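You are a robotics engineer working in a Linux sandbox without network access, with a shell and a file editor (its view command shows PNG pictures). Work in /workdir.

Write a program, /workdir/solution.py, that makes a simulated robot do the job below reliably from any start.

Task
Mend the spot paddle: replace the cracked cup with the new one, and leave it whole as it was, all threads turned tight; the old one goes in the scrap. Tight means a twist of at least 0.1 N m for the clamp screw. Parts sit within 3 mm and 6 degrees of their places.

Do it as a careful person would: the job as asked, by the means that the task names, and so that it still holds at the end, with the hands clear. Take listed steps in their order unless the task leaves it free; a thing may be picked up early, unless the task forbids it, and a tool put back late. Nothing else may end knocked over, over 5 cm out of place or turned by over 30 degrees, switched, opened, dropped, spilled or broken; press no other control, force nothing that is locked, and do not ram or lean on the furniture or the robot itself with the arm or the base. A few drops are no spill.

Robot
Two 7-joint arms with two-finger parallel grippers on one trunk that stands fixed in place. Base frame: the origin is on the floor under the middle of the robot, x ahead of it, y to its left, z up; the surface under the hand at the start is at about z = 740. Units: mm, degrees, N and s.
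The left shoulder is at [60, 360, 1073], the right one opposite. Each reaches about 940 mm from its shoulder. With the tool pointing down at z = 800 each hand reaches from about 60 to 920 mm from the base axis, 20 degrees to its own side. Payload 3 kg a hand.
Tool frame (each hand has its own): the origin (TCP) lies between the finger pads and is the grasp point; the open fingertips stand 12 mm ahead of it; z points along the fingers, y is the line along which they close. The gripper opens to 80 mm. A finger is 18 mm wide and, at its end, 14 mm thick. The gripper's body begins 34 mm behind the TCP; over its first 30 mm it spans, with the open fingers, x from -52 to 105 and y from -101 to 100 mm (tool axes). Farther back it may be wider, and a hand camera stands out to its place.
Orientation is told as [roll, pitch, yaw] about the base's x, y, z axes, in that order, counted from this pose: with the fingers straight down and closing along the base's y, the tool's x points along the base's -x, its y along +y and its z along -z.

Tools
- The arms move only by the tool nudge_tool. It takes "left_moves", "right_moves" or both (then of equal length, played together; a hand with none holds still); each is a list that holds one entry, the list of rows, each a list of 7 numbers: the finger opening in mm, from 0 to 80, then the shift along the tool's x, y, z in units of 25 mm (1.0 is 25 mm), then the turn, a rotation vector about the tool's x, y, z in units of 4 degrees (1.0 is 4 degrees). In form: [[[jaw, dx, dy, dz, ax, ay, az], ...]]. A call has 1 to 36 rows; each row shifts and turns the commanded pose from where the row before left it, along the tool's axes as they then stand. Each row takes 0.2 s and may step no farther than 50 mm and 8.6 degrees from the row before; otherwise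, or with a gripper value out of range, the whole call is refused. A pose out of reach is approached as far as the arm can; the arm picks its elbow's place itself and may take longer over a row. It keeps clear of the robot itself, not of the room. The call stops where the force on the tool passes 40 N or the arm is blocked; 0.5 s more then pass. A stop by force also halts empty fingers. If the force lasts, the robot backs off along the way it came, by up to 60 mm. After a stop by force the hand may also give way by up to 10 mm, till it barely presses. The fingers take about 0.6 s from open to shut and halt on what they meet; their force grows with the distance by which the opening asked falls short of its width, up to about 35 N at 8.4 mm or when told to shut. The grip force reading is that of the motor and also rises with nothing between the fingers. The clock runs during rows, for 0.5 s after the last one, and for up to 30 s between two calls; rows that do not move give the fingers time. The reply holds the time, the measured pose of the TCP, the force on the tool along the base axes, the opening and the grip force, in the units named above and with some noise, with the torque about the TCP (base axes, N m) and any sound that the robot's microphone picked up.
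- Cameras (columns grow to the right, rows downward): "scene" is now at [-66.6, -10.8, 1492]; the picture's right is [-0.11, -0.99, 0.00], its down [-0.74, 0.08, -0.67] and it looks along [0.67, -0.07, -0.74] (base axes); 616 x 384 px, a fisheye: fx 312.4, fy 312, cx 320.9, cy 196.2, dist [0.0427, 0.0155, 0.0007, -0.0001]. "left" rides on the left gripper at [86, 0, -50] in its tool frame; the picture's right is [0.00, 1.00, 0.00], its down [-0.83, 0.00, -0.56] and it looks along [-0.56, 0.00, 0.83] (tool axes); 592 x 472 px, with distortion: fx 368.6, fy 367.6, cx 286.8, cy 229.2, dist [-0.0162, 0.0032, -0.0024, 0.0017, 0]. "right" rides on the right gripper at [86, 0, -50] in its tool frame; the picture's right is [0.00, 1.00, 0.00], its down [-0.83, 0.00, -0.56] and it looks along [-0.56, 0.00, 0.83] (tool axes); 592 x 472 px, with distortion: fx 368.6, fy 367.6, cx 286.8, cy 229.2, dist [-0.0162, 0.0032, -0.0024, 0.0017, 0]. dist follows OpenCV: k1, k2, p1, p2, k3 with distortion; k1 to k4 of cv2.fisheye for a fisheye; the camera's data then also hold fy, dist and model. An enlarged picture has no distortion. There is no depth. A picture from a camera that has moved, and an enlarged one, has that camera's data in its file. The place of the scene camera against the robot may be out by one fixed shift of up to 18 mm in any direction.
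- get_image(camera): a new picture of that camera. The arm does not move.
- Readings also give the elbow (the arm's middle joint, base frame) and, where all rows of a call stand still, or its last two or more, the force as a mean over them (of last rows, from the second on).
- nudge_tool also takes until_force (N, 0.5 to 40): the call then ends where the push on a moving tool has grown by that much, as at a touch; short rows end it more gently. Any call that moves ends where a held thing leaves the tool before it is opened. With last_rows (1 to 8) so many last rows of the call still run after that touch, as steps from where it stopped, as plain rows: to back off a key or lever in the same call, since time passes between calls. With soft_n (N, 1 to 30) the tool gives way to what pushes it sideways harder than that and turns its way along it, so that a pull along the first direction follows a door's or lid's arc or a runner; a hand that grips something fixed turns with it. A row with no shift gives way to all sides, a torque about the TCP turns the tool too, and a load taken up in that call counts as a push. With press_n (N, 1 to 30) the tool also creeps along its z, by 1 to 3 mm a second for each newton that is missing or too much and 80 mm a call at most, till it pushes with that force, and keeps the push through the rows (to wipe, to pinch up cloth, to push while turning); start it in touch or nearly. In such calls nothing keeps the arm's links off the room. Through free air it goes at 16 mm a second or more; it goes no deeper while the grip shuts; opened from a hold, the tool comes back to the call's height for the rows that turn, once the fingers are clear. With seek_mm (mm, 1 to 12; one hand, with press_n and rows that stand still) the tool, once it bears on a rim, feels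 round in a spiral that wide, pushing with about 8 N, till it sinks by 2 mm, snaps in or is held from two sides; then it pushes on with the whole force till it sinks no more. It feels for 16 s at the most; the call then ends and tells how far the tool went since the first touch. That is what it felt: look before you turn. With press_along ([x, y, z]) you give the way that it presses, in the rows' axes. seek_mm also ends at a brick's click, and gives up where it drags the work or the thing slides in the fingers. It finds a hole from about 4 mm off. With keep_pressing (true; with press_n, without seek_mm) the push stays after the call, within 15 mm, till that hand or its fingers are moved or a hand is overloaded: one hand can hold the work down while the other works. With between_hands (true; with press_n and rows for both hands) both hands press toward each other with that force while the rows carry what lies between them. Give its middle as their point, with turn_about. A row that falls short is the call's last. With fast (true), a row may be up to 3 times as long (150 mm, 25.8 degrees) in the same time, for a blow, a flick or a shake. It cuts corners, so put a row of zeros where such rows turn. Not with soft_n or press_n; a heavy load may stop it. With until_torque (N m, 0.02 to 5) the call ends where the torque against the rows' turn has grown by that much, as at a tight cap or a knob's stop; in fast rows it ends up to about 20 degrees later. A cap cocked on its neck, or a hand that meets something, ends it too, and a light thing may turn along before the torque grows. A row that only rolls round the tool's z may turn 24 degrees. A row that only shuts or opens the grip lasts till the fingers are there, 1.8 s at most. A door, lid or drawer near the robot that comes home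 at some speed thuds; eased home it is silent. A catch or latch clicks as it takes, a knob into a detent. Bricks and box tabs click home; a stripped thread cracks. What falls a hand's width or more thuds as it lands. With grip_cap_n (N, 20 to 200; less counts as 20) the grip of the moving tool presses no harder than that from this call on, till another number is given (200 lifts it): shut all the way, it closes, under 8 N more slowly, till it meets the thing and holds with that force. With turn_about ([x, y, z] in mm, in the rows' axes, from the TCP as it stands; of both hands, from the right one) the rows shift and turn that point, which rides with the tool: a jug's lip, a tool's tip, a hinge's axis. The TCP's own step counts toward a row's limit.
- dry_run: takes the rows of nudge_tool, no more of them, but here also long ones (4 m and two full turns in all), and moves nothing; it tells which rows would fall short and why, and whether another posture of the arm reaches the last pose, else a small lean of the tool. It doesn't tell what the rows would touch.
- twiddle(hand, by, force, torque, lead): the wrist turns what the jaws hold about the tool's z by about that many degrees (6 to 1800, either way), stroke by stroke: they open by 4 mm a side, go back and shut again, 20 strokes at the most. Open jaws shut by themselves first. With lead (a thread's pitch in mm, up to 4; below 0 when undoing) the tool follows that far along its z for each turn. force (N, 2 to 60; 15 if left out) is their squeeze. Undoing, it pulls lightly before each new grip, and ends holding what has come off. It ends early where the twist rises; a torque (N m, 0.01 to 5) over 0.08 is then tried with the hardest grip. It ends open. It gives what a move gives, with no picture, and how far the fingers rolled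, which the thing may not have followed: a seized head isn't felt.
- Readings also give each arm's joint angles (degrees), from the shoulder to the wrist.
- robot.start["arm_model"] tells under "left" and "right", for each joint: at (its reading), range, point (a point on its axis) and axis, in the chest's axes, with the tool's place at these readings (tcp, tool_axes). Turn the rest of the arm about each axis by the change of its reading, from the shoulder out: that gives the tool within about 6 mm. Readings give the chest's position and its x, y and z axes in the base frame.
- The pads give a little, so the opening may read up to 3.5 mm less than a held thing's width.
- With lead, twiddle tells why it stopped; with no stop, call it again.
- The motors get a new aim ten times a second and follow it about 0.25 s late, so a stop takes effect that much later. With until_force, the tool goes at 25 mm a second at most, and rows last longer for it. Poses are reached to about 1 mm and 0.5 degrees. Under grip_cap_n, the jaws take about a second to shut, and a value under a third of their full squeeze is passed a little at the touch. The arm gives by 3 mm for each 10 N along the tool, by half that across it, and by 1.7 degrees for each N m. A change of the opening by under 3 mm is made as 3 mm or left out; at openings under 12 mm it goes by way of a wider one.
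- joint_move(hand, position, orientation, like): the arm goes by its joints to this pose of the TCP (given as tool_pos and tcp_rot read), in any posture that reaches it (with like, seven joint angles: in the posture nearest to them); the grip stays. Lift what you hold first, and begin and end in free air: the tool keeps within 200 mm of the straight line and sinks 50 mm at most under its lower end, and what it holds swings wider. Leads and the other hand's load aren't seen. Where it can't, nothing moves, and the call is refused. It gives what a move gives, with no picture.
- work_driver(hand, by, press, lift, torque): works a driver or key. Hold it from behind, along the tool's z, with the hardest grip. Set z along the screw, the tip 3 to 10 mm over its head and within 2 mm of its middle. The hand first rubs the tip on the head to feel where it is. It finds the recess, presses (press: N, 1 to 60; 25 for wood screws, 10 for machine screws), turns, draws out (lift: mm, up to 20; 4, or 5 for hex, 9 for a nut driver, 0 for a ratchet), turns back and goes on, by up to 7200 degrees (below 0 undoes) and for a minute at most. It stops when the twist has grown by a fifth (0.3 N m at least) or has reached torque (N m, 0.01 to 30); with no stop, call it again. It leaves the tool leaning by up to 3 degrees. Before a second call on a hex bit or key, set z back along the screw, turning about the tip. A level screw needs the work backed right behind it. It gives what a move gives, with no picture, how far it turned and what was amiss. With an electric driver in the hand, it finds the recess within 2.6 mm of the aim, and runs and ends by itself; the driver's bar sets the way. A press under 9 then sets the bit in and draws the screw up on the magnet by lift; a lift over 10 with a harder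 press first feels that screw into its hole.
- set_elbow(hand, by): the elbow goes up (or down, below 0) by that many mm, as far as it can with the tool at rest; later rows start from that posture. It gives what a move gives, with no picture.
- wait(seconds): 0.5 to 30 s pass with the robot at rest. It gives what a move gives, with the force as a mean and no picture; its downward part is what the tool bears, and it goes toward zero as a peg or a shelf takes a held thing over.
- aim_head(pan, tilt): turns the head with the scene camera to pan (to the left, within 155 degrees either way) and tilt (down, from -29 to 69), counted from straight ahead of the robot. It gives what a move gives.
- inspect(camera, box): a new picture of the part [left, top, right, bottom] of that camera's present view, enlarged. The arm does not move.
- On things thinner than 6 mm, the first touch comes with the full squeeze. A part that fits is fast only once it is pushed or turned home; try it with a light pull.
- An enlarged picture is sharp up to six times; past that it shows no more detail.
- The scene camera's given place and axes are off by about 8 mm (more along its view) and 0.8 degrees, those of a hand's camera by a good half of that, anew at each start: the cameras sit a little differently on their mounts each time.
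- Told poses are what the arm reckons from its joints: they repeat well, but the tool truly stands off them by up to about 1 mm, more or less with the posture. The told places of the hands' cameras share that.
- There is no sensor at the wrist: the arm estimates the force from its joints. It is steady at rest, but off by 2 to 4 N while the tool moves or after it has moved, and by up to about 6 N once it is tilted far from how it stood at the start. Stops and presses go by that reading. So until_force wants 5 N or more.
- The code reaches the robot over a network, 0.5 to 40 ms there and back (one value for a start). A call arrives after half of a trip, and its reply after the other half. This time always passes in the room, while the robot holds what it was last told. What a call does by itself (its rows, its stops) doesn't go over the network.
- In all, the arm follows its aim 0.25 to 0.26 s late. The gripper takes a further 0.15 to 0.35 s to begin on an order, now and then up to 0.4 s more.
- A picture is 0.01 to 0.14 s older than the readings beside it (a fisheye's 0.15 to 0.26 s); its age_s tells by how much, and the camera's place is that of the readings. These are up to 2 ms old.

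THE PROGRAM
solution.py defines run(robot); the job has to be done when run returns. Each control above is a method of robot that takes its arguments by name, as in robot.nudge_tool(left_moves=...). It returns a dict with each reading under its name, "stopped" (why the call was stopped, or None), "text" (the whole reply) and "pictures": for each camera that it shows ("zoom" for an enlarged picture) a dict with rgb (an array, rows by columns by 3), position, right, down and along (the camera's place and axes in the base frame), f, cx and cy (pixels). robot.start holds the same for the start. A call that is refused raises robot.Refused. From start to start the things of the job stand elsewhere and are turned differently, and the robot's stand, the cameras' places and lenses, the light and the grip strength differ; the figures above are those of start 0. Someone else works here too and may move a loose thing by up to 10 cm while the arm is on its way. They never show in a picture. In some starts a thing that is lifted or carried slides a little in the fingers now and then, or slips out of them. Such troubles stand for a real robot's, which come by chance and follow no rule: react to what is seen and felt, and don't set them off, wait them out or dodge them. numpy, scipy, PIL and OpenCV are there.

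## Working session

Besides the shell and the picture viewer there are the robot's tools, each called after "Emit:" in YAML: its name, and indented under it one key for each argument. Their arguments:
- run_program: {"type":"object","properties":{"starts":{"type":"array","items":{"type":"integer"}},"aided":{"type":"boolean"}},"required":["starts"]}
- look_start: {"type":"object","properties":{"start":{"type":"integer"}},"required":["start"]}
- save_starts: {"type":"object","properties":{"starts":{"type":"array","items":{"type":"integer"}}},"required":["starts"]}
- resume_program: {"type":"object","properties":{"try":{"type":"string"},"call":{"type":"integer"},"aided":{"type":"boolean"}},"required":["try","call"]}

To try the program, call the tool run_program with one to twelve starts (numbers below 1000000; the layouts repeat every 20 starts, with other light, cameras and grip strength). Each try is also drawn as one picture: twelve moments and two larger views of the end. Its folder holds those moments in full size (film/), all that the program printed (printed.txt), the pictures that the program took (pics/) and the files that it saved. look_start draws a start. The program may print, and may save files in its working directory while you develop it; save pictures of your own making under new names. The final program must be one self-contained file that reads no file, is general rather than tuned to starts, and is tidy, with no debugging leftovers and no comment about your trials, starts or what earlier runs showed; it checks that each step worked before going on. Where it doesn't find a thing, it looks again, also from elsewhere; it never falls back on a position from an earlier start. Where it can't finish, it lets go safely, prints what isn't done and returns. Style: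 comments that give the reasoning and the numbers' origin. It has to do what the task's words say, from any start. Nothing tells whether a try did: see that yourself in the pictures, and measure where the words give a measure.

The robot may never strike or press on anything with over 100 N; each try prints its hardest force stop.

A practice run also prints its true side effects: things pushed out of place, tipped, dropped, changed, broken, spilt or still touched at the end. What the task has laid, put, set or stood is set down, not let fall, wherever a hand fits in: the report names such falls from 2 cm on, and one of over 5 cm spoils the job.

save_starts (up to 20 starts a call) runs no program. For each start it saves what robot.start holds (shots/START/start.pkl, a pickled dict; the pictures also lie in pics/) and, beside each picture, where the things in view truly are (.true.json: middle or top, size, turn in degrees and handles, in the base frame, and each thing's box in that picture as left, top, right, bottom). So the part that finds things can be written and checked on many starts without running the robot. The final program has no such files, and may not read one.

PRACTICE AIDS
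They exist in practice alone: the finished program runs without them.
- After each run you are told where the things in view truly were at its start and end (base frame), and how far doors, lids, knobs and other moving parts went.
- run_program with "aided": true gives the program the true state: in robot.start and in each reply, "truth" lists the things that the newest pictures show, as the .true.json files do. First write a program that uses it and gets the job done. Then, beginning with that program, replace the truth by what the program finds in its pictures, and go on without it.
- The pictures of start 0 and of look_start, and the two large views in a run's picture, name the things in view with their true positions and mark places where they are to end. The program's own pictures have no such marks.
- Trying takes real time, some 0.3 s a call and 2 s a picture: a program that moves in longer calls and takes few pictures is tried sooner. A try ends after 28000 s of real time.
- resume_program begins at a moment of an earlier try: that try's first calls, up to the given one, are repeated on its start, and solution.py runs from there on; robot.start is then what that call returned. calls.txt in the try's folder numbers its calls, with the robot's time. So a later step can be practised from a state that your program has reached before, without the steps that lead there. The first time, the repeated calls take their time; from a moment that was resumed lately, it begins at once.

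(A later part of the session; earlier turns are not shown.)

```bash
cd /workdir && cat src/a_geometry.py src/b_shapes.py src/b_parts.py
```

```text
"""Mend the spot paddle: put the new cup in place of the cracked one.

Cover, screws, clamp bar and pad strip come off the carrier's two pins, the
cups are changed, and all goes back in reverse order.  The left hand moves the
flat parts and the new cup; the right one turns the screws with its finger tips
and scraps the old cup.  Things are found by laying their shapes over the hand
cameras' pictures: before each grasp, in the hand, and after letting go.

Units are mm, degrees and N.  Poses are 4 x 4 matrices.
"""
from dataclasses import dataclass
from functools import lru_cache
from itertools import product

import cv2
import numpy as np
from scipy.optimize import least_squares
from scipy.spatial.transform import Rotation


class Mishap(Exception):
    """A step did not work, but may when tried again."""


class Trouble(Exception):
    """The job cannot go on."""


# ------------------------------------------------------------------ geometry

inv, norm = np.linalg.inv, np.linalg.norm
random = np.random.default_rng(0)
SAME, STILL = np.eye(4), np.zeros(6)
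DOWN = np.diag([-1.0, 1.0, -1.0, 1.0])  # the tool at roll, pitch, yaw = 0


def nudge(v):
    """The pose of a shift v[:3] and a rotation vector v[3:], or a stack of them."""
    v = np.array(v, float)
    T = np.zeros(v.shape[:-1] + (4, 4))
    T[..., :3, :3] = Rotation.from_rotvec(v[..., 3:], degrees=True).as_matrix()
    T[..., :3, 3], T[..., 3, 3] = v[..., :3], 1
    return T


def as_nudge(T):
    return np.r_[T[:3, 3], Rotation.from_matrix(T[:3, :3]).as_rotvec(degrees=True)]


def pose(x=0.0, y=0.0, z=0.0, yaw=0.0):
    return nudge([x, y, z, 0, 0, yaw])


def turn(x=0.0, y=0.0, z=0.0):
    return nudge([0, 0, 0, x, y, z])


def raised(T, dz):
    return pose(z=dz) @ T


def carry(T, points):
    return points @ T[:3, :3].T + T[:3, 3]


def heading(T):
    """The yaw, read from the y axis, which stays level when a tool pitches."""
    return np.degrees(np.arctan2(-T[0, 1], T[1, 1]))


def tilt(T):
    """The angle between the pose's z axis and the upright."""
    return np.degrees(np.arccos(np.clip(T[2, 2], -1, 1)))


def level(T):
    """The pose stood upright on the board."""
    return pose(*T[:2, 3], BOARD_TOP, heading(T))


def wrap(angle):
    return (angle + 180) % 360 - 180


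def apart(A, B):
    """The distance and the angle between two poses."""
    v = as_nudge(inv(A) @ B)
    return norm(v[:3]), norm(v[3:])


# -------------------------------------------------------------------- shapes

class Shape:
    """What a thing shows and what it hides, in its own frame.

    A row of `edges` is a point, the edge's direction there, the normals of
    the two faces that meet in it, and 1 if it shows only as an outline.
    A row of `spots` is a point on a face, its normal and its colour.
    `solids` are boxes, each a pose and three half sizes.
    """

    def __init__(self, edges=(), spots=(), solids=()):
        self.edges = np.reshape(edges, (-1, 13))
        self.spots = np.reshape(spots, (-1, 7))
        self.solids = list(solids)

    def __add__(self, other):
        return Shape(np.r_[self.edges, other.edges], np.r_[self.spots, other.spots], self.solids + other.solids)

    def at(self, T):
        def moved(rows):
            vectors = rows[:, :-1].reshape(-1, 3) @ T[:3, :3].T
            rows = np.c_[vectors.reshape(len(rows), rows.shape[1] - 1), rows[:, -1]]
            rows[:, :3] += T[:3, 3]
            return rows
        return Shape(moved(self.edges), moved(self.spots), [(T @ S, half) for S, half in self.solids])

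    @property
    def points(self):
        return self.edges[:, :3]

    @property
    def middle(self):
        return (self.points.min(0) + self.points.max(0)) / 2

    def distances(self, points):
        """How far each point is outside the solids; below 0 inside."""
        return np.min([np.max(abs(carry(inv(S), points)) - half, axis=1) for S, half in self.solids], axis=0)

    def room(self, other):
        """The least gap between two shapes; below 0 where they overlap."""
        return min(self.distances(other.points).min(initial=np.inf), other.distances(self.points).min())

    def outside(self):
        """The shape without what is buried in it."""
        def free(points, ways):
            return np.all([self.distances(points + reach * ways) > 0 for reach in (1.5, 4, 8, 12)], axis=0)
        return Shape(self.edges[free(self.points, self.edges[:, 6:9] + self.edges[:, 9:12])],
                     self.spots[free(self.spots[:, :3], self.spots[:, 3:6])], self.solids)


def union(shapes):
    return sum(shapes, Shape())


def spread(low, high, step):
    """Points about `step` apart that keep half a step off both ends."""
    count = max(2, round((high - low) / step))
    return low + (np.arange(count) + 0.5) * (high - low) / count


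def box(x, y, z, colour=None, rounded=0.0, step=3.0):
    low, high = np.transpose([x, y, z]).astype(float)
    middle, half, axes = (low + high) / 2, (high - low) / 2, np.eye(3)
    # A rounded edge has no crease to see; three outlines stand in for it.
    sectors = np.radians([(0, 30), (30, 60), (60, 90)] if rounded else [(0, 90)])
    edges, spots = [], []
    for i, j, k in (0, 1, 2), (1, 2, 0), (2, 0, 1):
        for a, b in product((axes[j], -axes[j]), (axes[k], -axes[k])):
            for first, last in sectors:
                n1, n2, out = (a * np.cos(t) + b * np.sin(t) for t in (first, last, (first + last) / 2))
                corner = middle + (a + b) * (half - rounded) + out * rounded
                edges += [np.r_[corner + axes[i] * s, axes[i], n1, n2, rounded > 0]
                          for s in spread(rounded - half[i], half[i] - rounded, step)]
        if colour is not None and min(half[j], half[k]) > 4:
            spots += [np.r_[middle + n * half + axes[j] * s + axes[k] * t, n, colour] for n in (axes[i], -axes[i])
                      for s in spread(-half[j], half[j], 3 * step) for t in spread(-half[k], half[k], 3 * step)]
    return Shape(edges, spots, [(pose(*middle), half - 0.2 * rounded)])


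def tub(x, y, z, wall, colour, step=3.0):
    """A box that is open at the top."""
    outer = box(x, y, z, colour, step=step)
    (x0, x1), (y0, y1) = np.add([x, y], [wall, -wall])
    rim = box((x0, x1), (y0, y1), z, step=step).edges
    rim = rim[np.isclose(rim[:, 2], z[1])]
    rim[:, 6:12] = 0, 0, 1, 0, 0, 1
    sides = (x, y, (z[0], z[0] + wall)), ((x[0], x0), y, z), ((x1, x[1]), y, z), (x, (y[0], y0), z), (x, (y1, y[1]), z)
    # The spots on the missing lid stay: through it the tub's own colour shows.
    return Shape(np.r_[outer.edges, rim], outer.spots, [box(*side, step=99).solids[0] for side in sides])


def spokes(count):
    angles = np.arange(count) * 2 * np.pi / count
    return np.c_[np.cos(angles), np.sin(angles), 0 * angles]


def ring(x, y, z, radius, facing=1):
    """The rim of a hole in a face that looks up (or down)."""
    up = np.array([0, 0, facing])
    return Shape([np.r_[[x, y, z] + radius * out, np.cross(up, out), up, up, 0] for out in spokes(12)])


def rod(x, y, z, radius, step=2.0):
    """The outline of an upright cylinder."""
    rays = spokes(20)
    edges = [np.r_[[x, y, height] + radius * (a + b) / norm(a + b), 0, 0, 1, a, b, 1]
             for a, b in zip(rays, np.roll(rays, 1, 0)) for height in spread(*z, step)]
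    return Shape(edges, solids=[(pose(x, y, np.mean(z)), np.array([0.75 * radius, 0.75 * radius, np.ptp(z) / 2]))])


def disc(x, y, z, radius, facing=1):
    """The rim of a cylinder's end."""
    up = np.array([0, 0, facing])
    return Shape([np.r_[[x, y, z] + radius * out, np.cross(up, out), up, out, 0] for out in spokes(20)])


# ------------------------------------------------- the parts, as they measure

# A colour is log(red / green), log(blue / green) and log(brightness), then how
# far each of them strays with light, shade and gloss.
SLATE, WHITE, STEEL, BLACK, PURPLE, YELLOW, BLUE, RED = range(8)
COLOURS = np.array([(-0.12, 0.03, 4.50, 0.09, 0.09, 0.7), (0.01, -0.04, 4.95, 0.10, 0.11, 0.7),
                    (0.01, -0.03, 4.70, 0.09, 0.13, 0.9), (0.00, 0.00, 3.50, 0.15, 0.15, 0.6),
                    (0.38, 0.26, 4.35, 0.30, 0.27, 0.9), (0.14, -0.65, 4.55, 0.22, 0.45, 1.0),
                    (-0.39, 0.20, 4.45, 0.21, 0.20, 0.9), (1.05, -0.09, 4.25, 0.80, 0.30, 1.0)])

BOARD_TOP = 748  # an 8 mm board on the table at z = 740
PIN_TOP = 63     # above the carrier's foot
PIN_Y, SCREW_Y = 14, 36  # from the middle of the stack


def holes(z, facing=1):
    return union(ring(0, side * y, z, radius, facing) for side in (1, -1) for y, radius in ((PIN_Y, 3.0), (SCREW_Y, 3.5)))


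def slat(thickness, colour):
    return box((-11, 11), (-50, 50), (0, thickness), colour) + holes(thickness) + holes(0, -1)


def cup(colour):
    return box((-17, 11), (-50, 50), (0, 3), colour) + holes(3) + holes(0, -1) + tub((-93, -17), (-36, 36), (-22.7, 11), 3, colour)


@lru_cache(None)
def hand(gap):
    """Fingers, body, the box on its back and the camera, in the tool's frame."""
    finger = box((-9.5, 9.5), (0, 14), (-12, 12), step=4) + box((-11, 11), (2, 26), (-35, -12), step=6)
    return (union(finger.at(turn(z=a) @ pose(y=gap / 2)) for a in (0, 180)) + box((-26, 26), (-101, 101), (-110, -34), step=8)
            + box((-56, -26), (-20, 20), (-90, -45), step=12) + box((66, 110), (-20, 20), (-90, -36), step=12))


# Each part of the stack has its origin on its underside, between the pins.
CARRIER = (box((-103, 47), (-70, 70), (0, 8.5), WHITE, rounded=3.5, step=4) + box((-15, 23), (-52, 52), (8.5, 41), STEEL)
           + rod(0, 0, (23, 45), 8, step=3).at(nudge([0, 0, 24, 0, 90, 0]))
           + union(rod(0, side * PIN_Y, (41, PIN_TOP - 1), 2.5) + ring(0, side * PIN_Y, PIN_TOP, 1.7) + ring(0, side * SCREW_Y, 41, 3)
                   for side in (1, -1)))
SKIRT = box((-11, 11), (-50, 50), (0, 8), PURPLE)  # of the cover, whose rounded cap hides the skirt's upper edges
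COVER = Shape(SKIRT.edges[SKIRT.points[:, 2] < 8], SKIRT.spots, SKIRT.solids) + box((-11, 11), (-50, 50), (8, 12), PURPLE, rounded=1.5)
SCREW = (rod(0, 0, (0, 2.5), 5.5, step=1.2) + disc(0, 0, 4, 4.35) + disc(0, 0, 2.5, 5.5) + disc(0, 0, 0, 5.5, -1)
         + rod(0, 0, (-21.8, 0), 3) + disc(0, 0, -21.8, 3, -1) + disc(0, 0, -22.8, 2.2, -1)
         + Shape(spots=[np.r_[0, 0, z, n, STEEL] for z in (-20, -15, -10, -5, 2) for n in spokes(4)]))
TRAY = tub((-69.6, 69.6), (-69.6, 69.6), (0, 24.7), 2.3, RED, step=5)

# The board, from the middle of its top, bears a stand with two holes for the
# screws, three pairs of rests for the flat parts, and two ledges for cups.
BOARD = (box((-170, 170), (-290, 290), (-8, 0), rounded=2.3, step=10)
         + Shape(spots=[(x, y, 0, 0, 0, 1, SLATE) for x in range(-150, 50, 40) for y in (-110, -90, 90, 110, 130)]))
STAND_AT, STAND_HOLES = pose(-70, -157.5), [pose(0, side * 22.5, 25) for side in (1, -1)]
STAND = box((-8.5, 8.5), (-31.1, 31.1), (0, 25), STEEL) + union(ring(0, 0, 0, 3.3).at(hole) for hole in STAND_HOLES)
RESTS = [pose(x, 190, 8) for x in (-122, -65, -8)]
FITTINGS = (union(box((-11, 11), (y - 4, y + 4), (-8, 0), step=4).at(rest) for rest in RESTS for y in (-25, 25))
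            + union(box((144.5, 156.5), (y - 30, y + 30), (0, 22.7), step=4) for y in (30, 200)))
CARRIER_AT = pose(-30)
# The leaflet leans back by 36 degrees behind the board; this is as near as it may stand.
LEAFLET = box((0, 20), (-265, 265), (0, 330), step=20).at(nudge([185, 0, -8, 0, 36, 0]))
TABLE = Shape(solids=[(pose(z=BOARD_TOP - 58), np.array([2000, 2000, 50]))])


@dataclass(eq=False)
class Grip:
    tool: np.ndarray  # the tool's pose in the thing's frame
    opening: int      # of the fingers as they come and go
    width: float      # of what they shut on


@dataclass(eq=False)
class Thing:
    name: str
    shape: Shape
    grips: list = ()         # the best first
    twins: list = (SAME,)    # turns that leave it looking the same
    lies: list = (SAME,)     # the attitudes that it can come to rest in
    seat: np.ndarray = None  # its place on the carrier
    pose: np.ndarray = None  # while it is loose
    place: "Place" = None    # while it sits on pins or in a hole, and so goes with their base
    lost: bool = False       # dropped, or not where it was thought to be

    @property
    def where(self):
        return self.place.pose if self.place else self.pose

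    def loosen(self):
        self.pose, self.place = self.where, None


@dataclass(eq=False)
class Place:
    base: Thing
    offset: np.ndarray
    depth: float = 0   # how far the thing has to be let in, over pins or into a hole
    play: float = 2.5  # how far off it may end
    fall: float = 0.7  # how far above its place it is let go, to spare the arm a knock

    @property
    def pose(self):
        return self.base.pose @ self.offset

    def holds(self, thing):
        """Whether the thing is there.  Those set aside may as well lie 8 mm lower, beside their rests."""
        middle = thing.shape.middle
        off = carry(inv(self.pose) @ thing.where, middle) - middle
        return norm(off[:2]) < self.play and abs(off[2]) < min(self.play, 11) and tilt(thing.where) < min(2 * self.play, 12)


def spins(count):
    return [turn(z=angle) for angle in sorted(wrap(np.arange(count) * 360 / count), key=abs)]


def flat_part(name, shape, seat, tips, along):
    """Its fingers come down to `tips` above its underside, at one of these places along it."""
    grips = [Grip(spin @ pose(0, y, 12 + z, -90) @ DOWN, 34, 22) for z in tips for y in along for spin in spins(2)]
    return Thing(name, shape, grips, spins(2), [turn(y=angle) for angle in (0, 0, 0, 90, 180, 270)], pose(z=seat))


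def cup_part(name, colour):
    """It is taken across its box, or else by one of its walls."""
    grips = [Grip(pose(x, 0, z, yaw) @ DOWN, 80, 72) for yaw in (180, 0) for z in (6, 14) for x in (-55, -35, -75)]
    grips += [Grip(pose(x, y, 12, yaw + half) @ DOWN, 16, 3) for half in (0, 180)
              for x, y, yaw in ((-55, 34.5, 180), (-55, -34.5, 180), (-91.5, 0, 90))]
    return Thing(name, cup(colour), grips, lies=[SAME] * 3 + [turn(x=90), turn(x=-90), turn(x=180), turn(y=-90)], seat=pose(z=41))


def screw_part(name, side):
    """It is taken by its head: deeply where that stands proud, else with the very tips."""
    grips = [Grip(spin @ pose(0, 0, z, 90) @ DOWN, 18, 11) for z in (9.5, 12.7) for spin in spins(8)]
    return Thing(name, SCREW, grips, spins(8), [turn(x=84)] * 4 + [turn(x=180)], pose(0, side * SCREW_Y, 58))
```

```bash
cd /workdir && cat src/c_vision.py src/x_dev.py mk.sh
```

```text
# -------------------------------------------------------------------- vision

class View:
    """A picture without distortion, and the pose that it was taken from."""

    def __init__(self, picture, camera, hiding, cast):
        rgb = np.asarray(picture["rgb"], np.uint8)
        self.focal = np.array([picture["f"], picture.get("fy", picture["f"])])
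        self.centre = np.array([picture["cx"], picture["cy"]])
        self.size = np.array(rgb.shape[1::-1])
        if picture.get("dist") is not None:
            K = np.r_[np.c_[np.diag(self.focal), self.centre], [[0, 0, 1]]]
            maps = cv2.initUndistortRectifyMap(K, np.array(picture["dist"]), None, K, tuple(self.size), cv2.CV_32FC1)
            rgb = cv2.remap(rgb, *maps, cv2.INTER_CUBIC, borderMode=cv2.BORDER_REPLICATE)
        self.rgb = cv2.GaussianBlur(rgb.astype(np.float32), (0, 0), 0.7)
        self.pose, self.hiding = camera, hiding  # the latter rides in front of the camera
        red, green, blue = np.moveaxis(np.log(self.rgb + 4), 2, 0)
        self.tints = np.dstack([red - green, blue - green, np.log(self.rgb.mean(2) + 4)]) - np.float32(cast)
        # Most of a picture is flat, so the median slope measures its grain.
        self.grain = float(np.median(norm(np.gradient(self.rgb[::4], axis=1), axis=2)))

    def pixels(self, points, T=SAME):
        """Where points, given in the frame T, fall in the picture."""
        seen = carry(inv(self.pose) @ T, points)
        return seen[:, :2] / np.maximum(seen[:, 2:], 1) * self.focal + self.centre

    def rays(self, uv):
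        """The way through each pixel, in the base frame, for 1 mm of depth."""
        return np.c_[(uv - self.centre) / self.focal, np.ones(len(uv))] @ self.pose[:3, :3].T

    def inside(self, uv):
        return np.all((uv > 4) & (uv < self.size - 5), axis=-1)

    def depths(self, uv, solids):
        """How deep in the picture each pixel meets the first solid."""
        rays, depths = self.rays(uv).T.astype(np.float32), np.full(len(uv), 5000.0)
        for S, half in solids + self.hiding.solids:
            eye, way = carry(inv(S), self.pose[:3, 3]), np.float32(S[:3, :3].T) @ rays + 1e-9
            # Solids are shrunk a little, or each would hide its own edges.
            a, b = (np.float32(side * (half - 0.7) - eye)[:, None] / way for side in (-1, 1))
            enter, leave = np.minimum(a, b).max(0), np.maximum(a, b).min(0)
            depths = np.where((enter > 0) & (enter < leave), np.minimum(depths, enter), depths)
        return depths

    def shown(self, shape, T, around):
        """The part of a shape that this view can see."""
        eye = carry(inv(T), self.pose[:3, 3])[None]
        solids = [(T @ S, half) for S, half in shape.solids] + around.solids
        kept = []
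        for rows in shape.edges, shape.spots:
            rows = rows[facing(rows, eye)[0]]
            uv, depth = self.pixels(rows[:, :3], T), carry(inv(self.pose) @ T, rows[:, :3])[:, 2]
            kept.append(rows[self.inside(uv) & (depth > 0) & (depth < self.depths(uv, solids) + 0.1)])
        return Shape(*kept)

    def tints_at(self, uv):
        u, v = uv.round().astype(int).T
        return self.tints[v, u]

    def match(self, edges, T, reach):
        """For each edge point the picture's likeliest edge within `reach` pixels.

        Gives its place, the direction across it, and a weight from 0 to 1.
        """
        uv = self.pixels(edges[:, :3], T)
        along = self.pixels(edges[:, :3] + 0.1 * edges[:, 3:6], T) - uv
        along /= norm(along, axis=1, keepdims=True) + 1e-9
        across = along[:, ::-1] * [1, -1]
        if not len(uv):
            return uv, across, np.zeros(0)
        offsets = np.arange(-reach - 1, reach + 1.1, 0.5)
        lines = uv[:, None] + offsets[:, None] * across[:, None]
        profile = sum(cv2.remap(self.rgb, (lines + s * along[:, None]).astype(np.float32), None, cv2.INTER_CUBIC,
                                borderMode=cv2.BORDER_REPLICATE) for s in (-1.5, 0, 1.5)) / 3
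        slope = norm(profile[:, 2:] - profile[:, :-2], axis=2)
        before, peak, after = slope[:, :-2], slope[:, 1:-1], slope[:, 2:]
        strength = (peak - 2 * self.grain).clip(0) * ((peak >= before) & (peak > after))
        strength /= strength + 3 * self.grain + 2
        best = np.arange(len(uv)), np.argmax(strength / (1 + 2 * (offsets[2:-2] / reach) ** 2), 1)
        between = (after - before)[best] / (2 * peak - before - after)[best].clip(1e-6) / 4
        return uv + (offsets[2:-2][best[1]] + between.clip(-0.3, 0.3))[:, None] * across, across, strength[best]


def facing(rows, eyes):
    """For each eye, which edge points or spots are turned its way."""
    def front(k):
        return eyes @ rows[:, k:k + 3].T > np.sum(rows[:, :3] * rows[:, k:k + 3], 1)
    if rows.shape[1] == 7:
        return front(3)
    return np.where(rows[:, 12] > 0, front(6) != front(9), front(6) | front(9))


def likeness(tints, colour):
    """1 for the very colour, 0 at the edge of its range, -1 for another one."""
    colour = COLOURS[np.int_(colour)]
    return (1 - np.sum(((tints - colour[..., :3]) / colour[..., 3:]) ** 2, axis=-1)).clip(-1)


class Judge:
    """Weighs what one view says for or against many poses of a shape at once."""

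    def __init__(self, view, shape, around, near=None):
        """With no pose `near`, edges that the things around account for don't count."""
        self.view = view
        if near is not None:
            shape = view.shown(shape, near, around)
        every = 1 + len(shape.edges) // (200 if near is not None else 500)
        self.edges, self.spots = (random.permutation(rows)[::every] for rows in (shape.edges, shape.spots))
        grid = np.mgrid[2:view.size[1] + 2:4, 2:view.size[0] + 2:4]
        self.depth = view.depths(grid[::-1].reshape(2, -1).T, around.solids).reshape(grid.shape[1:])
        dx, dy = (cv2.Sobel(view.rgb, cv2.CV_32F, *order) for order in ((1, 0), (0, 1)))
        # Sobel's kernel multiplies the slope by 8.
        self.lines = cv2.Canny(np.int16(dx), np.int16(dy), 8 * (1 + view.grain), 8 * (2 + 2 * view.grain), L2gradient=True)
        if near is None:
            known = view.shown(around, SAME, Shape()).edges
            ends = np.stack([view.pixels(known[:, :3] + s * known[:, 3:6]) for s in (-2, 2)], 1)
            cv2.polylines(self.lines, list(ends.round().astype(np.int32)), False, 0, 4)
        # For 8 directions, how far each pixel is from an edge that runs that way.
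        runs = np.arctan2(2 * np.sum(dx * dy, 2), np.sum(dx * dx - dy * dy, 2)) / np.pi * 4 + 4
        self.distances = np.array([cv2.distanceTransform(np.uint8((self.lines == 0) | (abs((runs - k + 4) % 8 - 4) > 0.9)),
                                                         cv2.DIST_L2, 3) for k in range(8)])

    def cast(self, rows, C):
        """The rows seen at the poses C (camera frame): pose, row, place, pixel."""
        i, j = np.nonzero(facing(rows, -np.einsum("nij,ni->nj", C[:, :3, :3], C[:, :3, 3])))
        seen = (C[:, :3, :3] @ rows[:, :3].T)[i, :, j] + C[i, :3, 3]
        uv = (seen[:, :2] / seen[:, 2:].clip(1) * self.view.focal + self.view.centre + 0.5).astype(int)
        keep = np.flatnonzero(self.view.inside(uv))
        keep = keep[seen[keep, 2] < self.depth[uv[keep, 1] // 4, uv[keep, 0] // 4] + 3]
        return i[keep], j[keep], seen[keep], uv[keep]

    def rate(self, poses, slack):
        """The evidence for each pose, if edges may be off by `slack` mm."""
        C = inv(self.view.pose) @ poses
        i, j, seen, uv = self.cast(self.edges, C)
        way = (C[:, :3, :3] @ self.edges[:, 3:6].T)[i, :, j]
        way = way[:, :2] * seen[:, 2:] - seen[:, :2] * way[:, 2:]
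        runs = np.round(np.arctan2(way[:, 1], way[:, 0]) / np.pi * 8).astype(int) % 8
        off = self.distances[runs, uv[:, 1], uv[:, 0]] / (2 + slack * self.view.focal[0] / seen[:, 2])
        # Faint edges are often missed, so a miss weighs less than a hit; and
        # with much slack a hit says little.
        marks = np.bincount(i, (0.7 - off).clip(-0.3), len(poses)) / (1 + slack / 3)
        i, j, _, uv = self.cast(self.spots, C)
        return marks + np.bincount(i, likeness(self.view.tints_at(uv), self.spots[j, 6]), len(poses))


def scatter(poses, middle, doubt):
    """The poses, each moved at random by about `doubt`, along and about the base's axes."""
    moves = nudge(random.normal(size=(len(poses), 6)) * doubt)
    centres = poses[:, :3, :3] @ middle + poses[:, :3, 3]
    moves[:, :3, 3] += centres - np.einsum("nij,nj->ni", moves[:, :3, :3], centres)
    return moves @ poses


def climb(judges, poses, middle, doubt, climbers):
    """Lets the best poses climb in ever smaller steps, ever fewer of them; best first."""
    doubt = np.array(doubt, float)
    poses = poses[:, None]
    for step in range(14):
        slack = doubt[:3].max()
        marks = np.concatenate([sum(judge.rate(some, slack) for judge in judges)
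                                for some in np.array_split(poses.reshape(-1, 4, 4), 1 + poses.size // 8000)]).reshape(poses.shape[:2])
        order = np.argsort(-marks.max(1))[:max(4, int(climbers * 0.8 ** step))]
        best = poses[order, marks.argmax(1)[order]]
        poses = scatter(np.repeat(best, 16, 0), middle, doubt).reshape(-1, 16, 4, 4)
        poses[:, 0] = best
        doubt *= 0.82
    return best


def adjust(sightings, p, doubt, around, reaches=(5, 3, 2, 1.5)):
    """Improves the numbers p till they lay the shapes' edges on the pictures' edges.

    `sightings` are (view, shape, function from p to the shape's pose);
    `doubt` tells how far from 0 each number may well be.
    """
    prior = np.diag(np.array(doubt, float) ** -2)
    shown = [view.shown(shape, where(p), around).edges for view, shape, where in sightings]
    for reach in reaches:
        errors, slopes, weights = [], [], []
        for (view, _, where), edges in zip(sightings, shown):
            found, across, weight = view.match(edges, where(p), reach)
            off = [np.sum((view.pixels(edges[:, :3], where(q)) - found) * across, 1) for q in (p, *(p + 0.01 * np.eye(len(p))))]
            errors.append(off[0])
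            slopes.append((np.transpose(off[1:]) - off[0][:, None]) / 0.01)
            weights.append(weight)
        error, slope, weight = map(np.concatenate, (errors, slopes, weights))
        step = np.zeros(len(p))
        for _ in range(4):
            # Stray matches fade out.  Neighbouring points err alike, so each
            # counts as if it were good to 1.5 pixels only.
            trust = weight / (1 + ((error + slope @ step) / (0.3 * reach)) ** 2) ** 2 / 1.5 ** 2
            step = -np.linalg.solve(slope.T * trust @ slope + prior, slope.T * trust @ error + prior @ p)
        p = p + step
    return p


def support(shape, T, views, around):
    """The shares of the edges and of the colours that are seen where they should be."""
    edges, colours = [], []
    for view in views:
        shown = view.shown(shape, T, around)
        found, _, weight = view.match(shown.edges, T, 2)
        edges += list((norm(found - view.pixels(shown.points, T), axis=1) < 1.2) & (weight > 0.1))
        colours += list(likeness(view.tints_at(view.pixels(shown.spots[:, :3], T)), shown.spots[:, 6]) > 0)
    # A glimpse of a few points proves nothing.
    return sum(edges) / max(len(edges), 25), (sum(colours) + 3) / (len(colours) + 3)


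def refine(shape, T, views, doubt, around, pivot=None):
    """The pose near T that suits the views best.

    `doubt` is along the base's axes and about them, through `pivot` or the shape's middle.
    """
    pivot = carry(T, shape.middle) if pivot is None else pivot
    centre, p = pose(*pivot), STILL

    def where(p):
        return centre @ nudge(p) @ inv(centre) @ T
    if max(doubt[:3]) > 1:
        judges = [Judge(view, shape, around, T) for view in views]
        starts = where(random.normal(size=(200, 6)) * doubt * (np.arange(200) > 0)[:, None])
        best = climb(judges, starts, shape.middle, np.multiply(doubt, 0.5), 12)[0]
        p = as_nudge(inv(centre) @ best @ inv(T) @ centre)
    return where(adjust([(view, shape, where) for view in views], p, doubt, around))


def guesses(judge, shape, colour, attitudes, centre, radius, count):
    """Poses that put a spot of the shape on a pixel of its colour near an unexplained edge."""
    view = judge.view
    v, u = np.nonzero((likeness(view.tints, colour) > 0.2) & (judge.distances.min(0) < 6))
    rays = view.rays(np.c_[u, v])
    points = view.pose[:3, 3] + rays * judge.depth[v // 4, u // 4, None]
    near = np.flatnonzero((norm(points[:, :2] - centre[:2], axis=1) < radius) & (points[:, 2] < BOARD_TOP + 80))
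    if not len(near):
        return np.zeros((0, 4, 4))
    near, spins = random.choice(near, count), np.zeros((count, 6))
    spins[:, 5] = random.uniform(0, 360, count)
    poses = nudge(spins) @ attitudes[random.integers(len(attitudes), size=count)]
    spots = shape.spots[shape.spots[:, 6] == colour]
    upper = np.argmax((poses[:, 2, :3] @ spots[:, 3:6].T > 0.5) + random.random((count, len(spots))), axis=1)
    spots = np.einsum("nij,nj->ni", poses[:, :3, :3], spots[upper, :3])
    # The shape's lowest point is as high as what the pixel would show without it.
    heights = spots[:, 2] - np.min(poses[:, 2, :3] @ shape.points[::7].T, axis=1)
    poses[:, :3, 3] = points[near] + rays[near] * (heights / rays[near, 2])[:, None] - spots
    return poses


def search(shape, attitudes, views, around, centre, radius):
    """The likeliest pose within `radius` of a point, or None; `attitudes` are the ways the shape may lie."""
    judges = [Judge(view, shape.outside(), around) for view in views]
    cases = list(product(judges, set(judges[0].spots[:, 6])))
    poses = np.concatenate([guesses(judge, shape, colour, np.array(attitudes), centre, radius, 6000 // len(cases))
                            for judge, colour in cases])
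    if not len(poses):
        return None
    # What has only one way to lie stands flat on the board.
    size = np.ptp(shape.points, axis=0).max() / 16
    rise, lean = (size / 2, 4) if len(attitudes) > 1 else (0.7, 0.3)
    found = climb(judges, poses, shape.middle, [size, size, rise, lean, lean, 8], 60)
    found = [refine(shape, T, views, [1, 1, 1, lean, lean, 2], around) for T in found]
    return max(found, key=lambda T: sum(judge.rate(T[None], 0)[0] for judge in judges))


# ---- development only: logging, and staged drops
import pickle, io, time, traceback
from PIL import Image
DROP = None
LOG = open('log.txt', 'w', buffering=1); _print = print
def log(*a): _print(*a, file=LOG)
def print(*a): _print(f"[{ST['t']:.0f}s #{ST['n']}]", *a); log('!!', *a)
ST = dict(t=0, n=0, truth=[], k=0, bench=None)
np.set_printoptions(suppress=True, precision=1, linewidth=200)
class Log:
    def __init__(s, robot): s.r = robot; s.start = robot.start; s.Refused = robot.Refused
    def __getattr__(s, name):
        def call(**kw):
            if DROP and name == 'nudge_tool': r = DROP(s.r, kw) or s.r.nudge_tool(**kw)
            else: r = getattr(s.r, name)(**kw)
            ST['n'] += 1; ST['t'] = r.get('time', ST['t']); ST['truth'] = r.get('truth', ST['truth'])
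            if name not in ('get_image', 'inspect'):
                h = 'right' if 'right_moves' in kw or kw.get('hand') == 'right' else 'left'
                log(f"  {ST['n']} {r['time']} {h[0]} {r[h+'_tool_pos']} {r[h+'_tcp_rot']} F{r[h+'_wrist_force']} gap {r[h+'_finger_gap']} j7 {r[h+'_joint angles'][6]}",
                    (r['stopped'] or '').replace('the force on the tool', 'F').replace('stopped in ', '')[:70], r.get('heard', ''))
            return r
        return call
def terr(thing, T):
    names = {'carrier': 'paddle carrier', 'scrap tray': 'red scrap tray', 'pad strip': 'rubber pad strip', 'left screw': 'clamp screw', 'right screw': 'clamp screw'}
    c = [t for t in ST['truth'] if t['name'] == names.get(thing.name, thing.name) and 'centre' in t]
    if not c: return ''
    m = carry(T, thing.shape.middle); t = min(c, key=lambda t: norm(m - t['centre']))
    return f"ERR {m - t['centre']} yaw {(heading(T) - t['yaw']) % 180 - 90:.1f} tilt {tilt(T):.0f}/{t['tilt']}"
def overlay(view, shape, T, around):
    im = np.clip(view.rgb, 0, 255).astype('uint8').copy(); e = view.shown(shape, T, around).edges
    if len(e):
        uv = view.pixels(e[:, :3], T); f, ac, w = view.match(e, T, 2); ok = (norm(f - uv, axis=1) < 1.2) & (w > .1)
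        for u, o in zip(uv, ok): cv2.circle(im, tuple(np.round(u * 16).astype(int)), 12, (0, 255, 0) if o else (255, 0, 0), -1, cv2.LINE_AA, 4)
    return im
def snap_shot(tag, views, shape, T, around):
    ST['k'] += 1; Image.fromarray(np.hstack([overlay(v, shape, T, around) for v in views])).save(f"v{ST['k']:03d}_{tag.replace(' ', '')}.jpg", quality=88); return ST['k']
def flat(s): return s.edges, s.spots, s.solids
def png(p):
    p = dict(p); b = io.BytesIO(); Image.fromarray(np.asarray(p['rgb'], np.uint8)).save(b, 'png', compress_level=1); p['rgb'] = b.getvalue(); return p
def dump(tag, views, **kw):
    pickle.dump(dict(views=[(png(v.raw), v.pose, flat(v.hiding), v.rawcast) for v in views], truth=ST['truth'], **kw), open(f"d{ST['k']:03d}_{tag.replace(' ', '')}.pkl", 'wb'))
_vi = View.__init__
def _v(self, picture, camera, hiding, cast): _vi(self, picture, camera, hiding, cast); self.raw = picture; self.rawcast = cast
View.__init__ = _v
_support = support; SUP = []
def support(shape, T, views, around):
    r = _support(shape, T, views, around); SUP.append((r, shape, T, views, around)); del SUP[:-4]; return r
_fit = Bench.fit
def fit(self, thing, views, *a, **k):
    old = thing.pose; ok = _fit(self, thing, views, *a, **k); r, shape, T, _, around = SUP[-1]
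    n = snap_shot(thing.name + ('' if ok else 'X'), views, shape, T, around)
    if not ok: dump('fit' + thing.name, views, name=thing.name, start=a[0] if a else old, T=T, shape=flat(shape), around=flat(around))
    log(f"FIT v{n} {thing.name} {ok} {r[0]:.2f} {r[1]:.2f} at {as_nudge(T)}", '' if old is None else f"moved {as_nudge(inv(old) @ T)}", terr(thing, T)); return ok
Bench.fit = fit
_seek = Bench.seek
def seek(self, thing, views, point, radius):
    t0 = time.process_time(); T = _seek(self, thing, views, point, radius); around = self.around(thing); shape = self.shape_of(thing)
    n = snap_shot('seek' + thing.name, views, shape, SAME if T is None else T, around)
    if len(views) > 1: dump('seek' + thing.name, views, name=thing.name, T=T, point=point, radius=radius, shape=flat(shape), around=flat(around))
    log(f"SEEK v{n} {thing.name}", None if T is None else (as_nudge(T), np.round(_support(shape, T, views, around), 2).tolist(), terr(thing, T)), round(time.process_time() - t0, 1)); return T
Bench.seek = seek
_cg = Arm.check_grip
def check_grip(self):
    old = self.grip.tool; _cg(self); _, shape, _, views, _ = SUP[-1]; n = snap_shot('held' + self.load.name, views, shape, inv(self.grip.tool), Shape())
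    dump('held' + self.load.name, views, name=self.load.name, old=old, tool=self.pose)
    log(f"HELD v{n} {self.load.name}", [round(float(s[0][0]), 2) for s in SUP[-3:]], as_nudge(inv(old) @ self.grip.tool), terr(self.load, self.pose @ inv(self.grip.tool)))
Arm.check_grip = check_grip
def traced(name):
    f = getattr(Bench, name)
    def g(self, *a, **k):
        ST['bench'] = self
        log(f"> {name}", *[x.name if hasattr(x, 'name') else f"{x.base.name} {as_nudge(x.offset)}" if isinstance(x, Place) else as_nudge(x.tool) if isinstance(x, Grip) else x for x in a if not isinstance(x, list)]); return f(self, *a, **k)
    setattr(Bench, name, g)
for _n in 'calibrate bring pick put find spin straddle'.split(): traced(_n)
_run = run
def run(robot):
    t0 = time.process_time()
    try: _run(Log(robot))
    except Exception: _print(traceback.format_exc()[-900:])
    _print('cpu', round(time.process_time() - t0))
#!/bin/bash
# mk.sh [extra dev files]: assemble solution.py
cd /workdir/src; cat a_geometry.py b_shapes.py b_parts.py c_vision.py d_arm.py e_job.py "$@" > ../solution.py; cd ..; python -m py_compile solution.py && wc -l solution.py
```

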